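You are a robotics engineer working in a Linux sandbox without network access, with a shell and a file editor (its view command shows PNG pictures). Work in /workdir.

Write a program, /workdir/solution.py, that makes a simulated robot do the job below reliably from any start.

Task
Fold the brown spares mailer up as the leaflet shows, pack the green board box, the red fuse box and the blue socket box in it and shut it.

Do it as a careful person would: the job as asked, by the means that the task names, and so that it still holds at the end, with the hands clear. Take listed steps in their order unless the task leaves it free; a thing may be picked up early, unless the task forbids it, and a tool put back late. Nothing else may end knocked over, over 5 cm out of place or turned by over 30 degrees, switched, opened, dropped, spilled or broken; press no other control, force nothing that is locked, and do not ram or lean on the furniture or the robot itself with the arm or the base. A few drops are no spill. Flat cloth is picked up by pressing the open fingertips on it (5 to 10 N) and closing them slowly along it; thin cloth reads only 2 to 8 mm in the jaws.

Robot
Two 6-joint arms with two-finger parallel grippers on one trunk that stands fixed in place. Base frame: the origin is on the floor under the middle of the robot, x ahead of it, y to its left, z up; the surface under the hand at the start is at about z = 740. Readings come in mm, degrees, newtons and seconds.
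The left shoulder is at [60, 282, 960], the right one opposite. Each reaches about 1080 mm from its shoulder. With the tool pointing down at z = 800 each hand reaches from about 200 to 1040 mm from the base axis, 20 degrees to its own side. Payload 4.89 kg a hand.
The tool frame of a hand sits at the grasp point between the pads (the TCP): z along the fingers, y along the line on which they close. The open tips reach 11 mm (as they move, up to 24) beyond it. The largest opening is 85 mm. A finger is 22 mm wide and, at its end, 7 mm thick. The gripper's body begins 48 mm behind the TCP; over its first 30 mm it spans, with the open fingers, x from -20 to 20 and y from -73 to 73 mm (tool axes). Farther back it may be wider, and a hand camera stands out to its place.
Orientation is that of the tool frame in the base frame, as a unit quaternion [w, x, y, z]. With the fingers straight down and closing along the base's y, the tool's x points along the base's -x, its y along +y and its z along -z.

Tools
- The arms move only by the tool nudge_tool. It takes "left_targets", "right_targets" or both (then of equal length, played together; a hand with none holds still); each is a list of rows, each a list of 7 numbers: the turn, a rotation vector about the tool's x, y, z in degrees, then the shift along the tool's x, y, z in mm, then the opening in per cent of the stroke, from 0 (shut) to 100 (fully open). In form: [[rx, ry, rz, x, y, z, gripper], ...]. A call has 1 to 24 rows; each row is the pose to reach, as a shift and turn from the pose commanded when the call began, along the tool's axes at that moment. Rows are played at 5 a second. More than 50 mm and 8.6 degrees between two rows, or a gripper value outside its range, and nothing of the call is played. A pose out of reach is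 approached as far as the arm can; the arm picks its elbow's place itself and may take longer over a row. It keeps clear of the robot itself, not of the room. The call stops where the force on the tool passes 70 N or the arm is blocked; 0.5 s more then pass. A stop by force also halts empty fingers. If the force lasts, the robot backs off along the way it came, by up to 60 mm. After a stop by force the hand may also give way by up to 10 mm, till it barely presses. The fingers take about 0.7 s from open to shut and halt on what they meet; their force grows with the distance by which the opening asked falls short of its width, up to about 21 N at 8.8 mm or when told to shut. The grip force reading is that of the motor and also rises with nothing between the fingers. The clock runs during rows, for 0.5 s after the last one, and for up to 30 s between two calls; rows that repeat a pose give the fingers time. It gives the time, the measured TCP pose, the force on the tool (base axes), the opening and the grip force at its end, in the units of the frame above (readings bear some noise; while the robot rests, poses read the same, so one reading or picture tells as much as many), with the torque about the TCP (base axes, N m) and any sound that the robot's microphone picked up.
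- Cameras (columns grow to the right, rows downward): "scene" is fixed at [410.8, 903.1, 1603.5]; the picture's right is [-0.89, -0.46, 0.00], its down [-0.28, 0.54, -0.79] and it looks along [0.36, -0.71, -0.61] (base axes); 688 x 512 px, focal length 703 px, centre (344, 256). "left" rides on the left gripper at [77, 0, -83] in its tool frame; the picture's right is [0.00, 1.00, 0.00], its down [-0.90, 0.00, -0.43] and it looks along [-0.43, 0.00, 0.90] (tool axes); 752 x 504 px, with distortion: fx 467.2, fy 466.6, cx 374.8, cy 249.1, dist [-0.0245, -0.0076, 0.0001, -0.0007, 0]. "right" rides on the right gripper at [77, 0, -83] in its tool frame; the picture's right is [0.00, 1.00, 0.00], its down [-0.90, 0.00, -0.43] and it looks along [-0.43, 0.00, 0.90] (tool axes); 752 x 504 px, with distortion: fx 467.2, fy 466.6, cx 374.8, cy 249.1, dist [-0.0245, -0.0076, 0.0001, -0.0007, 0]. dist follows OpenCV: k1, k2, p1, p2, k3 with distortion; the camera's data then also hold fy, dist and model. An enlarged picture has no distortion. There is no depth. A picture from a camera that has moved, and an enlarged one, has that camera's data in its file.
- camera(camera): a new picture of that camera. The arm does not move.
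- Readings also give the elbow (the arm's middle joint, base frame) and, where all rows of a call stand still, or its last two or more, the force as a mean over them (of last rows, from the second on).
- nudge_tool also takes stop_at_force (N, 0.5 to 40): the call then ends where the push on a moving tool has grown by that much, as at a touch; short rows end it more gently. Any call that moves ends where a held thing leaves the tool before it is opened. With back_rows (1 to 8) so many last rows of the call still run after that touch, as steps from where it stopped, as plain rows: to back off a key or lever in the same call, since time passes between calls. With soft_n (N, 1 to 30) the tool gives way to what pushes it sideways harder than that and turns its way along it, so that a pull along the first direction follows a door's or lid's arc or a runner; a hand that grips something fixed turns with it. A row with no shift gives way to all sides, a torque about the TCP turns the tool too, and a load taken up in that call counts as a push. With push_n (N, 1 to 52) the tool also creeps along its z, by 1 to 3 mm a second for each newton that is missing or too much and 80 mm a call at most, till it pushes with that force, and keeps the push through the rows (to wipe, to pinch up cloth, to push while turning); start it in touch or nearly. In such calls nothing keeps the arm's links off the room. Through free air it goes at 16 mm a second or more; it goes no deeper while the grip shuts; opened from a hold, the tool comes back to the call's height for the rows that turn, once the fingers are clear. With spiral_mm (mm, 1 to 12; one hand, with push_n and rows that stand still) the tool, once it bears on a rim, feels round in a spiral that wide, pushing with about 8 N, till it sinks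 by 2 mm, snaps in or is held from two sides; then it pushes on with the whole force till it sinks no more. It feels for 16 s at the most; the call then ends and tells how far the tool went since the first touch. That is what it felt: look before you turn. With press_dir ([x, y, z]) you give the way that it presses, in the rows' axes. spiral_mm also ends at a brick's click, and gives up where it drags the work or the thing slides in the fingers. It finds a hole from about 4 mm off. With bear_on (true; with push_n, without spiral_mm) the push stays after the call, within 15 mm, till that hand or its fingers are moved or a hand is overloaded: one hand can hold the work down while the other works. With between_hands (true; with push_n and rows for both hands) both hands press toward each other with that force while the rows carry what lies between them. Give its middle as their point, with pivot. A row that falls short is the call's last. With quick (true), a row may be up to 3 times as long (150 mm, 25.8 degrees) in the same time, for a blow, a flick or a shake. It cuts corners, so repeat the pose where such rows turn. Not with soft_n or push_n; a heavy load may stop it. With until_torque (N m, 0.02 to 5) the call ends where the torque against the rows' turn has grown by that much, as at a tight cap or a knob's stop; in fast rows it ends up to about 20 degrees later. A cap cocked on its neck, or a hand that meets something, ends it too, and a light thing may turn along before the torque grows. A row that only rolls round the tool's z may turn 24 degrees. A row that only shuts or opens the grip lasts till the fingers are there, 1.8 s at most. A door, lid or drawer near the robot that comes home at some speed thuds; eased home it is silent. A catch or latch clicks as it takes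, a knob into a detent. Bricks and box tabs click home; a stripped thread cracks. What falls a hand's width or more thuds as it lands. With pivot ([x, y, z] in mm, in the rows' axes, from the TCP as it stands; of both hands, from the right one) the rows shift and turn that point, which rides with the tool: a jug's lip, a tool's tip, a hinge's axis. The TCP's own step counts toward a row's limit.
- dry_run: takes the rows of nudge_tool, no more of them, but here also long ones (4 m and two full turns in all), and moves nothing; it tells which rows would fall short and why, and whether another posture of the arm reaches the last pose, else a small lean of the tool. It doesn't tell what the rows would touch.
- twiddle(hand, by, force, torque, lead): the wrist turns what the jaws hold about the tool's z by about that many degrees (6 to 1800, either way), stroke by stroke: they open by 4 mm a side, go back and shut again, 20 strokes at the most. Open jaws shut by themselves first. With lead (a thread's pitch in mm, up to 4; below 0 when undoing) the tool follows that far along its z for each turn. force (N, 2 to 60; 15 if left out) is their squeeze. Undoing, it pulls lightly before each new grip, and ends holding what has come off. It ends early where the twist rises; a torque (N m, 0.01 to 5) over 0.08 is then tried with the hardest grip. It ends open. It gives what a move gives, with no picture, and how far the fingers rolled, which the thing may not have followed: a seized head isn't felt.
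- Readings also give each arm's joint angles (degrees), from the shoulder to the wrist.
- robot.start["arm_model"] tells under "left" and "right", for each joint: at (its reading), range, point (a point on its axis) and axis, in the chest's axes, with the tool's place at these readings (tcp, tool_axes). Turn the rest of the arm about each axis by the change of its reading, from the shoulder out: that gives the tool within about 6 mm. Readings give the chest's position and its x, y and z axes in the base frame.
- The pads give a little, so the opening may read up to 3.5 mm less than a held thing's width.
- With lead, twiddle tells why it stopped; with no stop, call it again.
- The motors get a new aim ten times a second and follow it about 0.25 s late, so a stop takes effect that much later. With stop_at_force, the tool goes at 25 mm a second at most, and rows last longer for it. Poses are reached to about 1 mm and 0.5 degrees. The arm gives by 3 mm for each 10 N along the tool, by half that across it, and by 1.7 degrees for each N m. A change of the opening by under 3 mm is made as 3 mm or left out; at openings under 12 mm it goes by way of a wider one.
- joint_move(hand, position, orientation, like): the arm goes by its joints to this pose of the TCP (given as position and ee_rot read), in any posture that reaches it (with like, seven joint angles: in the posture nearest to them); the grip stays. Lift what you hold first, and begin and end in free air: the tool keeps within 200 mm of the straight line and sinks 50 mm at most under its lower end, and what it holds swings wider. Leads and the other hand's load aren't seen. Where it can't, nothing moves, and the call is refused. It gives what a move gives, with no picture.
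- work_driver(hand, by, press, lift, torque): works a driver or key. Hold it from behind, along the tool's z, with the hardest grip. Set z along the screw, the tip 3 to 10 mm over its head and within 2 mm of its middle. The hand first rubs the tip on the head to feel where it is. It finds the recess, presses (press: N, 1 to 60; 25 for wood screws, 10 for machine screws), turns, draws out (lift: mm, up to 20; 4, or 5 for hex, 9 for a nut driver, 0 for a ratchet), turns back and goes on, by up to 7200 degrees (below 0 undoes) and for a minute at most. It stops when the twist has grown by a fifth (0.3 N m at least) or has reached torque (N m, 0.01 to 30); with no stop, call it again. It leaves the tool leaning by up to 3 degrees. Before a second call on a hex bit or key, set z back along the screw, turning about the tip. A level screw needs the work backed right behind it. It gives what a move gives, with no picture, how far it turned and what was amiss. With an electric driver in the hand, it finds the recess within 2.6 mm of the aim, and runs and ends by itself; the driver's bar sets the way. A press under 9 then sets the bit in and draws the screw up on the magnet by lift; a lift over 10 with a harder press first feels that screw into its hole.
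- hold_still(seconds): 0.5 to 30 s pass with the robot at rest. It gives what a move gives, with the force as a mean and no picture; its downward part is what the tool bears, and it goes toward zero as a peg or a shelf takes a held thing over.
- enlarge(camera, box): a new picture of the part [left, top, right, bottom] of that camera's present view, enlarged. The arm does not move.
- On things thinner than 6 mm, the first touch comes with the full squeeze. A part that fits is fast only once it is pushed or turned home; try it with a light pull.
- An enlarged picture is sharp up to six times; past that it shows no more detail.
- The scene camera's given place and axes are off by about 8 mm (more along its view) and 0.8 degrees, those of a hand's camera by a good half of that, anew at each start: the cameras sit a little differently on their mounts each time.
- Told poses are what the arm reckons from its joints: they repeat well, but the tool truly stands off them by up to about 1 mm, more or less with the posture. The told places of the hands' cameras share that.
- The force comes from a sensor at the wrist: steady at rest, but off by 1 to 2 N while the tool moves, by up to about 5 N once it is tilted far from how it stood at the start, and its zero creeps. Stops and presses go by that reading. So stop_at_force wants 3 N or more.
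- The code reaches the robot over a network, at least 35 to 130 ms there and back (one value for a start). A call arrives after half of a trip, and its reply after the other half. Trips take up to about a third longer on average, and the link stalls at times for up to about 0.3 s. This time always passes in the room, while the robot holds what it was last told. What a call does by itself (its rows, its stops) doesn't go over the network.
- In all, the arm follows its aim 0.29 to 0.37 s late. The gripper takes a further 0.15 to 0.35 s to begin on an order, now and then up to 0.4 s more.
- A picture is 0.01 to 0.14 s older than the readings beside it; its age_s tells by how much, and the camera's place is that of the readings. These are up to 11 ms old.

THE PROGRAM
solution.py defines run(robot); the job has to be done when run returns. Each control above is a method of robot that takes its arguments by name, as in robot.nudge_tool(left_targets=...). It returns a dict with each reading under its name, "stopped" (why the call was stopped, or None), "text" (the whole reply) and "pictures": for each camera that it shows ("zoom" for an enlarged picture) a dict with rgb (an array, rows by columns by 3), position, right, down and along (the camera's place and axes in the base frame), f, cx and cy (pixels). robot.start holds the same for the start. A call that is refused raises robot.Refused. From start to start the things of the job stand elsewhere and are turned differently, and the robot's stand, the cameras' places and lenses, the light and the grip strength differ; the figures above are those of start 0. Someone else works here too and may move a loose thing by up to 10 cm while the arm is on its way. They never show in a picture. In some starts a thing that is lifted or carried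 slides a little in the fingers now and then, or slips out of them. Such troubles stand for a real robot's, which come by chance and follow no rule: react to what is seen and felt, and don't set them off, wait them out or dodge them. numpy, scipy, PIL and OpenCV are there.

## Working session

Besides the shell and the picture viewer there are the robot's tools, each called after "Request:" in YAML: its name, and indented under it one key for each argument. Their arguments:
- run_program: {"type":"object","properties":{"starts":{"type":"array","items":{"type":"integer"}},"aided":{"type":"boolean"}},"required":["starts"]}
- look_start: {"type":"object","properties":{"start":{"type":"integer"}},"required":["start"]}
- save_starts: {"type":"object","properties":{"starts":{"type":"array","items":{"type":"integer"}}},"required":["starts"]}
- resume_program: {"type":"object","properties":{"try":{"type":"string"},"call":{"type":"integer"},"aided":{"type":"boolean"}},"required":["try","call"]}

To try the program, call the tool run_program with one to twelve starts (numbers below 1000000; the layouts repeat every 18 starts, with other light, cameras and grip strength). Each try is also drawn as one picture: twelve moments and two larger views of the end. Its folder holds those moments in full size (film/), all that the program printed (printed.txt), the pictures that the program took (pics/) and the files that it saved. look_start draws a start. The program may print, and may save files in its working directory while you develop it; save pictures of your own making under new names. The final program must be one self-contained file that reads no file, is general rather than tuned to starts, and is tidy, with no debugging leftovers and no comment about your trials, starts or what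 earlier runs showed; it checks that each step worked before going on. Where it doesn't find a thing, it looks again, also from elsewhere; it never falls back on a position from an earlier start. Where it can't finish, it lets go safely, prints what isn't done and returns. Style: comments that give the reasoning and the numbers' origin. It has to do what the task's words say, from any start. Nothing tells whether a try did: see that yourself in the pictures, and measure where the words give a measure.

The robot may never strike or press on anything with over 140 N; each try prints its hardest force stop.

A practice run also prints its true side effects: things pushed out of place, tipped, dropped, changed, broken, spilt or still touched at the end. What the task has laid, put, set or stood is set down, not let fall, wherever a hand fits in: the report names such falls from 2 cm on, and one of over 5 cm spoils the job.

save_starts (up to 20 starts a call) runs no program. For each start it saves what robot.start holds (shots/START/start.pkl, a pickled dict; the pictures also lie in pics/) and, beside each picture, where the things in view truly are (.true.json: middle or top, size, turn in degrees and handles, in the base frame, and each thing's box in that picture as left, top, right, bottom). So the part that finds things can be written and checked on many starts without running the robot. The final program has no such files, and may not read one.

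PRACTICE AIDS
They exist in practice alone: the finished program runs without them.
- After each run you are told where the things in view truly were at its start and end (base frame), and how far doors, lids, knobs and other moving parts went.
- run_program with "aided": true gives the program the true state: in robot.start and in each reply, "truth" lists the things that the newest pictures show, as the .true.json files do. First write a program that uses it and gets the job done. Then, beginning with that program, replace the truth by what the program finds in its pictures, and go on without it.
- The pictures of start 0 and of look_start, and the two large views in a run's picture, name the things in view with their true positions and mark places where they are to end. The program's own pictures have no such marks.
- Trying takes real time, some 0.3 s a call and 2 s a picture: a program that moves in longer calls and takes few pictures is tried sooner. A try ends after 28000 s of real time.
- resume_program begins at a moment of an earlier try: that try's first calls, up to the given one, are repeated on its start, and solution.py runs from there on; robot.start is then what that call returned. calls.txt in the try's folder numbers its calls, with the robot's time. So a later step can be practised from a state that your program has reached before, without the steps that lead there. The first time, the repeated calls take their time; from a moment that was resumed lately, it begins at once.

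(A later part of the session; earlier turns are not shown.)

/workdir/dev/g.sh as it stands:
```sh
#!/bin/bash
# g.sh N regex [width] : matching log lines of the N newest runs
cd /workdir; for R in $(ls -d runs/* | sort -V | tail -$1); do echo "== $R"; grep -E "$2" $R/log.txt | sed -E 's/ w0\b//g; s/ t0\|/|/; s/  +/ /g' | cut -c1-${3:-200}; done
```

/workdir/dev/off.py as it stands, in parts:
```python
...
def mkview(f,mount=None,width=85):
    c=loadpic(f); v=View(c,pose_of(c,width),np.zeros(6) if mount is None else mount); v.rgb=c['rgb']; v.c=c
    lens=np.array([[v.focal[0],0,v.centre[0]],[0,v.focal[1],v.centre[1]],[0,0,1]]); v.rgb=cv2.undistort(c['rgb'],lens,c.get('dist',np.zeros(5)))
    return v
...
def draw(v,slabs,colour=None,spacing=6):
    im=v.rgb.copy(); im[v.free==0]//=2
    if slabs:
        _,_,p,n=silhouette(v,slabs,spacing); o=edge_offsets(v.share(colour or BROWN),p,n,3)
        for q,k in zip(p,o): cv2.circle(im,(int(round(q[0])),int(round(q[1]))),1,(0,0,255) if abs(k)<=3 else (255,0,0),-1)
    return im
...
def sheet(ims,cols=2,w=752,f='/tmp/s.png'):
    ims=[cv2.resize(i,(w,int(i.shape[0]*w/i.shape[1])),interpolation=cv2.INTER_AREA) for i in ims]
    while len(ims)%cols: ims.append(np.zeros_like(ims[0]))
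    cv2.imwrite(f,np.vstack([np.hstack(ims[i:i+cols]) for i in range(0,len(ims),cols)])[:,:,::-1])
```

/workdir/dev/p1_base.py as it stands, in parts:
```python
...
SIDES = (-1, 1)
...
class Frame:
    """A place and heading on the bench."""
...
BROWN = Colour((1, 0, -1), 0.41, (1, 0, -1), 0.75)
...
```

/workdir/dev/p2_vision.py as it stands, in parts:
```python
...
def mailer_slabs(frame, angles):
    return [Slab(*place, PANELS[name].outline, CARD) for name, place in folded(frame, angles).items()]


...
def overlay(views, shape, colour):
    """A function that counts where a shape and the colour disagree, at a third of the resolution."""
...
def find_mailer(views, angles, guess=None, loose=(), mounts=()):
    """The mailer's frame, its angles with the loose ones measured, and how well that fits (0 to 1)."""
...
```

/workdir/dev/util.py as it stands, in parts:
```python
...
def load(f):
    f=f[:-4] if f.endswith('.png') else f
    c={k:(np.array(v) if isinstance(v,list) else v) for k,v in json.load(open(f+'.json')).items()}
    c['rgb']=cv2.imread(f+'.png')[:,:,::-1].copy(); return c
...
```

Request:
resume_program:
  try: "031_start0"
  call: 26
  aided: true

```text
start 0: the program ran to its end; ended at 435 s after 147 calls; force stops 0; side effects: none; picture: runs/032_start0/film.png
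truly, at the start (base frame, mm): brown spares mailer middle [733.0, 28.0, 741.0], turned -97.0 degrees; green board box middle [936.0, 244.0, 748.0], turned 158.0 degrees; brown spares mailer inside top [737.0, 27.0, 743.0], turned -97.0 degrees; red fuse box middle [762.0, -258.0, 748.0], turned -60.0 degrees; blue socket box middle [898.0, -198.0, 748.0], turned -15.0 degrees; brown spares mailer right inner wall middle [709.0, -162.0, 741.0], turned to 0.0 degrees (shut 90.0, open 0.0); brown spares mailer left inner wall middle [758.0, 217.0, 741.0], turned to 0.0 degrees (shut 90.0, open 0.0); brown spares mailer left front ear middle [665.0, 151.0, 741.0], turned to -0.0 degrees (shut 90.0, open 0.0); brown spares mailer right wall top middle [713.0, -129.0, 741.0], turned to 0.0 degrees (shut 90.0, open 0.0); brown spares mailer right front ear middle [637.0, -75.0, 741.0], turned to -0.0 degrees (shut 90.0, open 0.0); brown spares mailer left wall top middle [753.0, 184.0, 741.0], turned to 0.0 degrees (shut 90.0, open 0.0); brown spares mailer right outer wall middle [718.0, -96.0, 741.0], turned to -0.0 degrees (shut 90.0, open 0.0); brown spares mailer left outer wall middle [749.0, 151.0, 741.0], turned to -0.0 degrees (shut 90.0, open 0.0); brown spares mailer right back ear middle [801.0, -96.0, 741.0], turned to 0.0 degrees (shut 90.0, open 0.0); brown spares mailer left back ear middle [830.0, 130.0, 741.0], turned to 0.0 degrees (shut 90.0, open 0.0); brown spares mailer front wall middle [650.0, 38.0, 741.0], turned to 0.0 degrees (shut 90.0, open 0.0)
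truly, at the end (base frame, mm): brown spares mailer middle [650.0, -3.0, 741.0], turned -90.0 degrees; green board box middle [936.0, 244.0, 748.0], turned 158.0 degrees; red fuse box middle [762.0, -258.0, 748.0], turned -60.0 degrees; blue socket box middle [898.0, -198.0, 748.0], turned -15.0 degrees; brown spares mailer right wall top middle [650.0, -93.0, 803.0], turned to 80.5 degrees (shut 90.0, open 0.0); brown spares mailer left wall top middle [651.0, 88.0, 803.0], turned to 80.6 degrees (shut 90.0, open 0.0); brown spares mailer right lid wing middle [650.0, -82.0, 779.0], turned to 96.9 degrees (shut 90.0, open 0.0); brown spares mailer left lid wing middle [651.0, 77.0, 779.0], turned to 95.9 degrees (shut 90.0, open 0.0); brown spares mailer right outer wall middle [650.0, -96.0, 772.0], turned to 89.6 degrees (shut 90.0, open 0.0); brown spares mailer right inner wall middle [650.0, -89.0, 774.0], turned to 98.7 degrees (shut 90.0, open 0.0); brown spares mailer left outer wall middle [651.0, 91.0, 772.0], turned to 89.6 degrees (shut 90.0, open 0.0); brown spares mailer left inner wall middle [651.0, 84.0, 774.0], turned to 98.6 degrees (shut 90.0, open 0.0); brown spares mailer lid middle [650.0, -3.0, 802.0], turned to 89.9 degrees (shut 90.0, open 0.0); brown spares mailer tuck flap middle [599.0, -2.0, 773.0], turned to 89.7 degrees (shut 90.0, open 0.0); brown spares mailer front wall middle [596.0, -2.0, 772.0], turned to 89.2 degrees (shut 90.0, open 0.0); brown spares mailer back wall middle [704.0, -3.0, 772.0], turned to 91.1 degrees (shut 90.0, open 0.0)
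truly, parts that move: brown spares mailer right inner wall turns from 90 (shut) to 0 (open) degrees: 0 at the start, 0 to 109.3 on the way, 98.7 at the end; brown spares mailer left inner wall turns from 90 (shut) to 0 (open) degrees: 0 at the start, -0.1 to 109.3 on the way, 98.6 at the end; brown spares mailer left front ear turns from 90 (shut) to 0 (open) degrees: -0 at the start, -1.3 to 151.5 on the way, 89.5 at the end; brown spares mailer right wall top turns from 90 (shut) to 0 (open) degrees: 0 at the start, -0.6 to 98.3 on the way, 80.5 at the end; brown spares mailer right front ear turns from 90 (shut) to 0 (open) degrees: -0 at the start, -1.3 to 151.6 on the way, 89.5 at the end; brown spares mailer left wall top turns from 90 (shut) to 0 (open) degrees: 0 at the start, -0.1 to 98.2 on the way, 80.6 at the end; brown spares mailer right outer wall turns from 90 (shut) to 0 (open) degrees: -0 at the start, -0 to 89.9 on the way, 89.6 at the end; brown spares mailer left outer wall turns from 90 (shut) to 0 (open) degrees: -0 at the start, -0 to 90.3 on the way, 89.6 at the end
Stopped: the lid does not stay shut.  Not done: shutting the lid
```

```bash
cd /workdir; dev/g.sh 1 '.' 170 | tail -n +18 | sed -E 's/ (lbe|lfe|rbe|rfe|fw|bw|low|row)=(89|90|91)//g'
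```

```text
 42 fold_back:788 |l -221 -40 240 F-1 -2 2|r 200 -40 160 F2 2 -1 | M 1 -0 2 y-1.8|
 43 look:684 |l -175 20 303 F0 -1 1 w85|r 175 21 302 F1 1 0 w85 | M 1 -0 2 y-1.8|
SEE fit 0.97 at 600 -0 -91.9 err [-0.2 -2. ] -0.1 back=82 | t0.1
 46 fold_front:804 |l -15 -148 -21 F-1 1 0|r 21 5 40 F2 3 0 | M -0 -2 2 y-0.1|bw=81
 47 fold_front:806 |r 20 5 6 F3 -4 34 | M -0 -2 1 y-0.1|bw=80
 48 fold_front:807 |l -15 -29 30 F-2 -7 4|r 20 6 6 F4 -2 33 | M -0 -1 1 y-0.1|bw=80 fw=135
 49 fold_front:808 |l -15 -28 30 F-2 -5 3|r 20 6 6 F3 -1 33 | M -0 -0 1 y-0.1|bw=80 fw=135
 50 fold_front:809 |l -15 -128 72 F-1 2 0|r 20 6 6 F3 -1 34 | M -0 -0 1 y-0.1|bw=80 fw=80
 51 fold_front:810 |l -100 -137 132 F-1 1 0|r 129 -30 181 F2 3 0 | M 1 0 1 y-0.1|fw=80
 52 look:684 |l -177 12 302 F0 -1 1 w85|r 173 25 303 F1 1 0 w85 | M 1 0 1 y-0.1|
SEE fit 0.96 at 602 -1 -92.4 err [ 0.6 -2. ] 0.4 back=82 front=79 | t0.1
===== turn_ears_in after call 54
 55 fold_ears:853 |l -25 -58 25 F0 -1 1 w50 | M 1 -2 1 y0.4|bw=80 fw=80
 56 fold_ears:854 |l -25 -54 25 F-1 -1 2 w3 | M -2 -0 2 y0.4|bw=78
 57 fold_ear:837 |r 125 84 25 F3 4 0 | M -2 -0 2 y0.4|bw=78
 58 fold_ear:838 |r 59 28 28 F4 4 0 | M -3 1 2 y0.4|bw=78 rbe=142
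 59 fold_ear:839 |l -26 -54 25 F-1 -1 1 w3|r 59 28 27 F4 3 0 | M -3 1 2 y0.4|bw=75 rbe=140
 60 fold_ear:840 |r 165 19 61 F3 4 -1 | M -2 -0 2 y0.4|bw=75 rbe=82
 61 fold_ear:837 |r 124 -81 30 F3 3 0 | M -2 1 2 y0.4|bw=75 rbe=82
 62 fold_ear:838 |r 60 -25 24 F3 5 -1 | M -2 -0 2 y0.4|bw=75 rbe=82 rfe=152
 63 fold_ear:839 |l -25 -54 25 F-1 -1 1 w3|r 59 -25 24 F3 4 0 | M -2 -0 2 y0.4|bw=75 rbe=82 rfe=152
 64 fold_ear:840 |r 164 -15 56 F2 3 0 | M -2 -0 2 y0.4|bw=74 rbe=82
 65 fold_ears:858 |l -25 -54 25 F0 -1 0 w3|r 163 -14 56 F3 4 -1 | M -2 1 2 y-0.1|bw=74 rbe=82
 66 fold_ears:859 |l -75 -59 112 F0 -1 1 w50|r 164 -14 136 F2 4 0 | M -2 1 1 y-0.1|fw=80 rbe=82
 67 look:684 |l -176 25 303 F0 -1 0 w85|r 174 25 303 F1 1 0 w85 | M -2 1 1 y-0.1|rbe=82
SEE fit 0.98 at 596 1 -90.0 err [ 0.1 -2. ] -0.0 back=76 front=80 | rbe=82 t0.2
FLAP right front ear 88 88.6 True
FLAP right back ear 82 81.5 True
 70 fold_ears:853 |r 25 -59 25 F2 2 0 w50 | M 0 -2 1 y-0.0|bw=74 fw=80 rbe=82
 71 fold_ears:854 |r 25 -54 25 F1 2 0 w3 | M 2 0 2 y-0.0|bw=74 rbe=82
 72 fold_ear:837 |l -126 87 22 F-1 -1 2 | M 2 0 2 y-0.0|bw=74 rbe=82
 73 fold_ear:838 |l -60 31 30 F-2 -1 3 | M 2 1 2 y-0.0|bw=75 lbe=142 rbe=82
 74 fold_ear:839 |l -60 31 30 F-2 -1 3|r 25 -54 25 F2 2 1 w3 | M 2 1 2 y-0.0|bw=70 lbe=140 rbe=82
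 75 fold_ear:840 |l -165 22 64 F0 -1 2 | M 2 0 2 y-0.0|bw=70 lbe=81 rbe=82
 76 fold_ear:837 |l -126 -81 29 F-1 -1 2 | M 2 0 2 y-0.0|bw=70 lbe=81 rbe=82
 77 fold_ear:838 |l -60 -25 24 F-2 0 2 | M 2 0 2 y-0.0|bw=70 lbe=81 lfe=152 rbe=82
 78 fold_ear:839 |l -60 -25 24 F-2 0 2|r 25 -54 25 F2 1 0 w3 | M 2 0 2 y-0.0|bw=70 lbe=81 lfe=151 rbe=82
 79 fold_ear:840 |l -165 -15 56 F-1 -2 2 | M 2 0 2 y-0.0|bw=70 lbe=81 lfe=88 rbe=82
 80 fold_ears:858 |r 25 -54 25 F1 2 0 w3 | M 2 1 2 y-0.1|bw=70 lbe=81 lfe=88 rbe=82
 81 fold_ears:859 |l -165 -12 135 F-1 -1 2|r 75 -59 111 F1 2 0 w50 | M 2 1 1 y-0.1|fw=80 lbe=81 lfe=88 rbe=82
 82 look:684 |l -174 25 303 F0 -1 1 w85|r 176 25 302 F1 1 0 w85 | M 2 1 1 y-0.1|lbe=81 lfe=88 rbe=82
SEE fit 0.96 at 595 -1 -89.9 err [ 0.5 -1.4] -0.1 back=71 front=80 | lbe=81 lfe=88 rbe=82 t0.2
FLAP left front ear 90 88.3 True
FLAP left back ear 82 81.4 True
===== lock_sides after call 84
 85 hold_ears:877 |r 90 -18 67 F1 1 0 w40 | M 0 -1 1 y-0.1|bw=71 fw=80 lbe=81 lfe=88 rbe=82
 86 hold_ears:878 |r 90 11 25 F0 1 0 w3 | M -2 -0 2 y-0.1|bw=71 fw=80 lbe=81 lfe=88 rbe=88 rfe=88
 87 hold_ears:879 |r 89 10 12 F1 0 4 w3 | M -1 3 2 y-0.1|bw=87 fw=88 lbe=81 lfe=88
 88 roll_side:903 |l -270 -47 60 F0 -1 2|r 90 4 12 F1 0 4 w3 | M -1 -4 1 y-0.1|bw=87 fw=88 lfe=88
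 89 roll_side:904 |l -211 -47 -37 F-1 -2 2 | M -1 -4 1 y-0.1|bw=87 fw=88
 90 roll_side:905 |l -102 -8 101 F-1 -2 1|r 90 4 11 F2 2 3 w3 | M -1 -1 2 y-1.1|fw=88 liw=6 low=83 lwt=7
 91 roll_side:910 |l -90 -8 68 F1 0 2 w55|r 90 4 11 F2 2 3 w3 | M 0 -2 1 y-0.1|fw=88 liw=12 low=88 lwt=75
 92 roll_side:912 |l -88 -8 57 F0 0 3 w48|r 90 4 11 F2 2 3 w3 | M 0 -2 1 y-0.1|fw=88 liw=12 low=86 lwt=94
 93 roll_side:912 |l -84 -8 45 F0 1 2 w43|r 90 4 11 F2 1 4 w3 | M -1 -2 1 y-0.1|fw=88 liw=36 low=87 lwt=91
 94 roll_side:912 |l -80 -8 30 F2 1 2 w36 | M -1 -2 1 y-0.1|bw=88 fw=88 liw=44 lwt=98
 95 roll_side:912 |l -80 -8 16 F1 1 1 w33|r 90 4 11 F2 1 4 w3 | M -1 -2 1 y-0.1|bw=88 fw=88 liw=55 lwt=98
 96 roll_side:912 |l -84 -8 16 F2 0 0 w26 | M -2 -2 2 y-0.1|bw=88 fw=88 liw=62 lwt=98
 97 roll_side:912 |l -87 -7 18 F4 1 0 w23|r 89 4 11 F-3 2 4 w3 | M -4 -2 2 y-0.1 t1|fw=88 liw=73 lwt=91 rbe=88 rfe=88
 98 roll_side:916 |l -91 -8 21 F0 0 -2 w9 | M -1 -2 3 y-0.1 t1|fw=88 liw=109 lwt=71
 99 roll_side:917 |l -90 -8 11 F0 1 -1 w9 | M -1 -3 2 y-0.1|fw=88 liw=100 lwt=80 heard: click, click
100 release:927 |r 90 -55 92 F1 1 -1 w35 | M -1 -3 2 y-0.1|bw=88 fw=88 liw=100 lwt=80 rbe=82
101 roll_side:903 |r 270 -48 60 F2 3 0 | M -1 -3 2 y-0.1|bw=88 fw=88 liw=100 lwt=80
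102 roll_side:904 |r 210 -47 -38 F3 2 0 | M -1 -3 2 y-0.1|bw=88 fw=88 liw=100 lwt=80
103 roll_side:905 |r 100 -8 100 F3 3 0 | M -1 -3 3 y-0.1 t1|lbe=90 liw=100 lwt=80 riw=6 row=83 rwt=6
104 roll_side:910 |r 89 -8 69 F-1 0 3 w56 | M -1 -3 2 y-0.1|lbe=90 liw=100 lwt=80 riw=12 row=87 rwt=75
105 roll_side:912 |r 88 -8 57 F0 0 5 w48 | M -1 -3 2 y-0.1|lbe=90 liw=100 lwt=80 riw=13 row=84 rwt=93
106 roll_side:912 |r 83 -8 45 F-1 0 3 w42 | M -1 -3 2 y-0.1|lbe=90 liw=100 lwt=80 riw=41 row=87 rwt=87
107 roll_side:912 |r 80 -8 30 F-1 0 2 w37 | M -1 -3 2 y-0.1|fw=88 liw=100 lwt=80 riw=44 rwt=98
108 roll_side:912 |r 79 -8 16 F-1 1 2 w33 | M -1 -3 2 y-0.1|bw=88 fw=88 liw=100 lwt=80 riw=54 rwt=98
109 roll_side:912 |r 83 -8 16 F-3 0 1 w26 | M 0 -3 2 y-0.1|fw=88 liw=100 lwt=80 riw=62 rwt=98
110 roll_side:912 |l -89 -8 11 F6 0 -1 w9|r 86 -8 18 F-6 0 0 w22 | M 1 -3 3 y-0.1|fw=88 liw=100 lwt=80 riw=79 rwt=87
111 roll_side:916 |r 90 -8 21 F-1 0 -1 w9 | M -1 -3 3 y-0.1 t1|lbe=90 liw=100 lwt=80 riw=109 rwt=71
112 roll_side:917 |r 89 -7 11 F1 1 2 w9 | M -1 -3 2 y-0.1|lbe=90 liw=100 lwt=80 riw=100 rwt=80 heard: click, click
113 release:927 |l -90 -8 112 F0 0 -1 w36 | M -1 -4 2 y-0.1|bw=89 liw=99 lwt=81 riw=100 rwt=80
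114 lock_sides:937 |r 89 -8 11 F0 0 0 w9 | M -0 -5 2 y-0.1|bw=89 liw=99 lwt=81 riw=100 rwt=80
115 release:927 |r 89 -8 111 F0 0 0 w36 | M -0 -5 1 y-0.1|lfe=90 liw=99 lwt=81 riw=99 rwt=80
116 look:684 |l -176 -34 303 F0 0 0 w85|r 174 -34 302 F1 1 0 w85 | M -0 -5 1 y-0.1|lfe=90 liw=99 lwt=81 riw=99 rwt=80
SEE fit 0.98 at 647 1 -90.0 err [ 1. -0.4] -0.0 lid=-1 | liw=99 lwt=81 riw=99 rwt=80 t0.1
===== turn_wings_in after call 118
119 fold_wing:959 |r 220 81 201 F3 4 0 | M 1 -0 1 y-0.0|lfe=90 lwt=81 riw=99 rwt=80
120 pinch_tuck:951 |l -25 55 232 F1 0 -1 w50|r 220 81 202 F3 4 0 | M 1 -0 1 y-0.0|bw=89 liw=99 lwt=81 rwt=80
121 pinch_tuck:952 |l -25 56 181 F0 1 0 w3|r 220 81 202 F3 4 0 | M -0 1 2 y-0.0|bw=89 liw=99 lwt=81 rwt=80
122 fold_wing:961 |r 120 81 122 F3 4 0 | M -0 1 2 y-0.0|bw=89 lwt=81 riw=99 rwt=80
123 fold_wing:962 |r 50 32 122 F4 3 0 | M -0 -0 2 y-0.0|bw=89 lwt=81 riw=99 rlw=163 rwt=80
124 fold_wing:963 |l -25 55 181 F0 1 0 w3|r 50 32 122 F4 3 0 | M -0 -0 2 y-0.0|bw=89 lwt=81 riw=99 rlw=163 rwt=80
125 fold_wing:964 |r 176 16 152 F3 3 0 | M -0 1 2 y-0.0|bw=89 lwt=81 riw=99 rlw=97 rwt=80
126 release:927 |l -25 55 282 F0 0 0 w35|r 176 16 152 F3 4 0 | M -0 1 1 y-0.0|bw=89 lwt=81 riw=99 rlw=97 rwt=80
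127 look:684 |l -174 -29 303 F0 0 0 w85|r 175 -28 303 F1 1 1 w85 | M -0 1 1 y-0.0|lfe=90 liw=99 lwt=81 riw=99 rlw=97 rwt=80
SEE fit 0.98 at 648 1 -90.2 err [-0.1 -0. ] 0.2 lid=-0 | liw=99 lwt=81 riw=99 rlw=97 rwt=80 t0.1
FLAP right lid wing 100 97.1 True
130 fold_wing:959 |l -220 81 202 F-1 -1 2 | M -0 -0 1 y0.2|lbe=90 liw=99 lwt=81 riw=99 rlw=97 rwt=80
131 pinch_tuck:951 |r 24 55 231 F0 0 0 w50 | M -0 -0 1 y0.2|bw=89 lwt=81 riw=99 rlw=97 rwt=80
132 pinch_tuck:952 |r 25 56 181 F0 0 1 w3 | M -0 1 2 y0.2|bw=89 lwt=81 riw=99 rlw=97 rwt=80
133 fold_wing:961 |l -120 81 122 F-1 -2 2 | M -0 1 2 y0.2|bw=89 liw=99 lwt=81 rlw=97 rwt=80
134 fold_wing:962 |l -49 32 122 F-2 -2 2 | M 1 1 2 y0.2|bw=90 liw=99 llw=161 lwt=81 rlw=97 rwt=80
135 fold_wing:963 |l -49 32 122 F-2 -2 2|r 25 55 181 F1 1 1 w3 | M 1 1 2 y0.2|bw=90 liw=99 llw=161 lwt=81 rlw=97 rwt=80
136 fold_wing:964 |l -177 16 151 F-1 -1 2 | M 1 1 2 y0.2|bw=90 liw=99 llw=96 lwt=81 rlw=97 rwt=80
137 release:927 |r 25 55 282 F0 0 0 w35 | M 1 1 1 y0.2|bw=90 liw=99 llw=96 lwt=81 rlw=97 rwt=80
138 look:684 |l -174 -30 303 F0 0 0 w85|r 175 -29 303 F1 2 1 w85 | M 1 1 1 y0.2|lfe=90 liw=99 llw=96 lwt=81 riw=99 rlw=97 rwt=80
SEE fit 0.99 at 650 1 -90.3 err [ 0.7 -0.7] 0.3 lid=-0 | liw=99 llw=96 lwt=81 riw=99 rlw=97 rwt=80 t0.1
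FLAP left lid wing 98 96.0 True
===== shut after call 140
141 shut_lid:1002 |l -99 0 69 F0 0 1 w70 | M 1 -1 1 y0.3|bw=90 liw=99 llw=96 lwt=81 rlw=97 rwt=80
142 shut_lid:1003 |l -99 0 60 F0 -2 15 w73 | M 1 -1 2 y0.3|bw=90 liw=99 llw=96 lwt=81 rlw=97 rwt=80
143 pinch_tuck:951 |l -100 1 60 F-1 -2 14 w73|r 24 55 231 F0 0 1 w50 | M 1 -1 1 y0.3|bw=90 liw=99 llw=96 lwt=81 rlw=97 rwt=80
144 pinch_tuck:952 |l -100 1 60 F-1 -2 14 w73|r 24 55 181 F0 -1 1 w3 | M 1 -1 2 y0.3|bw=90 liw=99 llw=96 lwt=81 rlw=97 rwt=80
145 shut_lid:1006 |l -100 2 59 F0 0 12 w72|r 25 40 168 F5 3 0 w3 | M 2 2 2 y1.3|bw=89 liw=99 llw=96 lwt=81 rlw=97 rwt=80 tf=89
146 shut_lid:1007 |l -100 1 59 F-1 0 12 w72|r 25 41 168 F5 4 1 w3 | M 2 2 2 y1.3|bw=89 liw=99 llw=96 lwt=81 rlw=97 rwt=80 tf=89
147 shut_lid:1009 |l -100 1 59 F-1 0 12 w72|r 20 50 215 F0 0 1 w60 | M 2 2 1 y1.3|bw=90 liw=99 llw=96 lwt=81 rlw=97 rwt=80 tf=50
148 shut_lid:1011 |l -100 1 59 F-1 1 12 w72|r 20 40 153 F0 -1 5 w42 | M 2 2 1 y1.3|bw=90 liw=99 llw=96 lwt=81 lid=4 rlw=97 rwt=80 tf=109
149 shut_lid:1013 |l -100 1 59 F-1 1 12 w72|r 20 26 146 F0 0 5 w34 | M 2 2 1 y1.3|bw=91 liw=99 llw=96 lwt=81 lid=9 rlw=97 rwt=80 tf=114
150 shut_lid:1013 |l -100 1 59 F-1 1 12 w72|r 20 13 138 F0 1 6 w35 | M 2 2 1 y1.3|bw=91 liw=99 llw=96 lwt=81 lid=17 rlw=97 rwt=80 tf=114
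151 shut_lid:1013 |l -100 1 59 F-1 0 12 w72|r 20 2 125 F1 2 3 w40 | M 2 1 1 y0.3|bw=91 liw=99 llw=96 lwt=81 lid=26 rlw=97 rwt=80 tf=116
152 shut_lid:1013 |l -100 1 59 F-1 0 12 w72|r 20 -6 113 F1 -1 5 w44 | M 2 1 1 y0.3|bw=91 liw=99 llw=96 lwt=81 lid=36 rlw=97 rwt=80 tf=114
153 shut_lid:1013 |l -100 1 59 F-1 0 11 w72|r 20 -12 104 F1 0 4 w44 | M 2 1 1 y0.3|fw=90 liw=99 llw=96 lwt=81 lid=44 riw=99 rlw=97 rwt=80 tf=115
154 shut_lid:1013 |l -100 1 59 F-1 0 11 w72|r 20 -16 97 F1 0 4 w44 | M 2 1 1 y0.3|fw=90 liw=99 llw=96 lwt=81 lid=50 riw=99 rlw=97 rwt=80 tf=115
155 shut_lid:1013 |l -100 1 59 F-1 0 12 w72|r 19 -18 91 F-1 0 3 w44 | M 2 1 1 y0.3|fw=90 liw=99 llw=96 lwt=81 lid=54 riw=99 rlw=97 rwt=80 tf=115
156 shut_lid:1013 |l -100 1 59 F-1 0 11 w72|r 20 -20 86 F1 -1 4 w43 | M 2 1 1 y0.3|fw=90 liw=99 llw=96 lwt=81 lid=58 riw=99 rlw=97 rwt=80 tf=116
157 shut_lid:1013 |l -100 1 59 F-1 0 11 w72|r 20 -22 80 F4 -1 4 w44 | M 2 1 1 y0.3|fw=90 liw=99 llw=96 lwt=81 lid=63 rlw=97 rwt=80 tf=115
158 shut_lid:1015 |l -100 1 58 F-2 0 11 w72|r 20 -25 82 F-1 2 3 w49 | M 2 1 1 y0.3|fw=89 liw=99 llw=96 lwt=81 lid=64 rlw=97 rwt=80 tf=105
159 shut_lid:1015 |l -100 1 58 F-2 0 11 w72|r 20 -32 86 F-1 2 3 w61 | M 3 1 1 y0.3|fw=89 liw=99 llw=96 lwt=81 lid=66 rlw=97 rwt=80 tf=104
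160 shut_lid:1015 |l -100 1 58 F-2 0 10 w72|r 20 -43 77 F0 2 3 w76 | M 3 0 1 y0.3|fw=89 liw=99 llw=96 lwt=81 lid=74 rlw=97 rwt=80 tf=102
161 shut_lid:1015 |l -100 1 58 F-2 0 10 w72|r 20 -45 68 F0 0 4 w75 | M 3 0 1 y0.3|fw=89 liw=99 llw=96 lwt=81 lid=83 rlw=97 rwt=80 tf=96
162 shut_lid:1015 |l -100 1 58 F-1 0 10 w72|r 20 -45 65 F0 0 4 w75 | M 3 0 1 y0.3|fw=89 liw=99 llw=96 lwt=81 lid=87 rlw=97 rwt=80 tf=93
163 shut_lid:1016 |l -100 1 58 F-1 0 10 w72|r 20 -45 62 F1 0 4 w75 | M 3 0 1 y0.3|fw=89 liw=99 llw=96 lwt=81 lid=90 rlw=97 rwt=80 tf=90
164 shut_lid:1017 |l -100 1 58 F-1 0 10 w72|r 20 -45 62 F0 0 4 w75 | M 3 0 1 y0.3|fw=89 liw=99 llw=96 lwt=81 lid=90 rlw=97 rwt=80 tf=90
165 shut_lid:1018 |l -100 1 58 F-1 0 10 w72|r 20 -45 79 F0 0 0 w75 | M 3 0 1 y0.3|fw=89 liw=99 llw=96 lwt=81 lid=90 rlw=97 rwt=80 tf=90
166 shut_lid:1019 |l -100 0 143 F0 -1 0 w70|r 20 -45 156 F0 0 1 w75 | M 4 0 1 y0.3|fw=89 liw=99 llw=96 lwt=81 lid=90 rlw=97 rwt=80 tf=90 STOP 
167 shut_lid:1019 |l -99 0 212 F0 0 0 w70|r 20 -45 213 F0 0 1 w75 | M 4 0 1 y0.3|fw=89 liw=99 llw=96 lwt=81 lid=90 rlw=97 rwt=80 tf=90
168 shut_lid:1020 |l -99 0 212 F0 0 0 w70|r 20 -45 214 F0 0 0 w75 | M 4 0 1 y0.3|fw=89 liw=99 llw=96 lwt=81 lid=90 rlw=97 rwt=80 tf=90
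169 look:684 |l -174 -33 303 F-1 0 0 w85|r 176 -30 303 F1 1 1 w85 | M 4 0 1 y0.3|lbe=90 liw=99 llw=96 lwt=81 riw=99 rlw=97 rwt=80
SEE fit 0.97 at 650 -3 -90.1 err [ 0.4 -0.4] 0.1 lid=82 | liw=99 llw=96 lwt=81 riw=99 rlw=97 rwt=80 t0.1
FAILED shut GiveUp('the lid does not stay shut')
END 173
```

```bash
cd /workdir; cat >> dev/off.py <<'E'
def runviews(run):
    """[(call, view, truth)] of a run's hand pictures, with the run's calibration"""
    d=sorted(glob.glob('/workdir/runs/%s*'%run))[0]
    P=[p for p in pickle.load(open(d+'/pics.pkl','rb')) if p[1]!='scene']
    fs=sorted(f for f in glob.glob(d+'/pics/*.png') if f.endswith(('left.png','right.png')) and not os.path.basename(f).startswith('000'))[-len(P):]
    st=sorted(glob.glob(d+'/state_*.pkl'),key=os.path.getsize)[-1]
    mounts={k[1]:v[1] for k,v in dict((a[1],b) for a,b in pickle.load(open(st,'rb'))[1])['mounts'][1]}
    out=[]
    for (n,cam,w,t),f in zip(P,fs):
        s=-1 if cam=='left' else 1; assert f.endswith(cam+'.png')
        out.append((n,lambda f=f,s=s,w=w:mkview(f,mounts[s].copy(),w[s]),{x['name'].replace('brown spares mailer ',''):x for x in t or []}))
    return out
E
cat > /tmp/t3.py <<'E'
exec(open('/workdir/dev/off.py').read())
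R=runviews('032'); V=[r[1]() for r in R[-2:]]
A=dict(front=90,back=90,lid=90,tuck=90)
for s in SIDES: A.update({('outer',s):90,('top',s):81,('inner',s):99,('wing',s):96,('front ear',s):90,('back ear',s):90})
f=Frame(650,-3,-90)
print(find_mailer(V,A,f,['lid'])[1]['lid'])
c=overlay(V,lambda v:mailer_slabs(f,{**A,'lid':v}),BROWN); print([(a,c(a)) for a in range(70,100,2)])
sheet([v.rgb for v in V]+[draw(v,mailer_slabs(f,A)) for v in V])
E
python3 /tmp/t3.py
```

```text
82.00354359046572
[(70, np.int64(1407)), (72, np.int64(1345)), (74, np.int64(1256)), (76, np.int64(1184)), (78, np.int64(1103)), (80, np.int64(1024)), (82, np.int64(948)), (84, np.int64(933)), (86, np.int64(933)), (88, np.int64(933)), (90, np.int64(933)), (92, np.int64(933)), (94, np.int64(933)), (96, np.int64(933)), (98, np.int64(933))]
```

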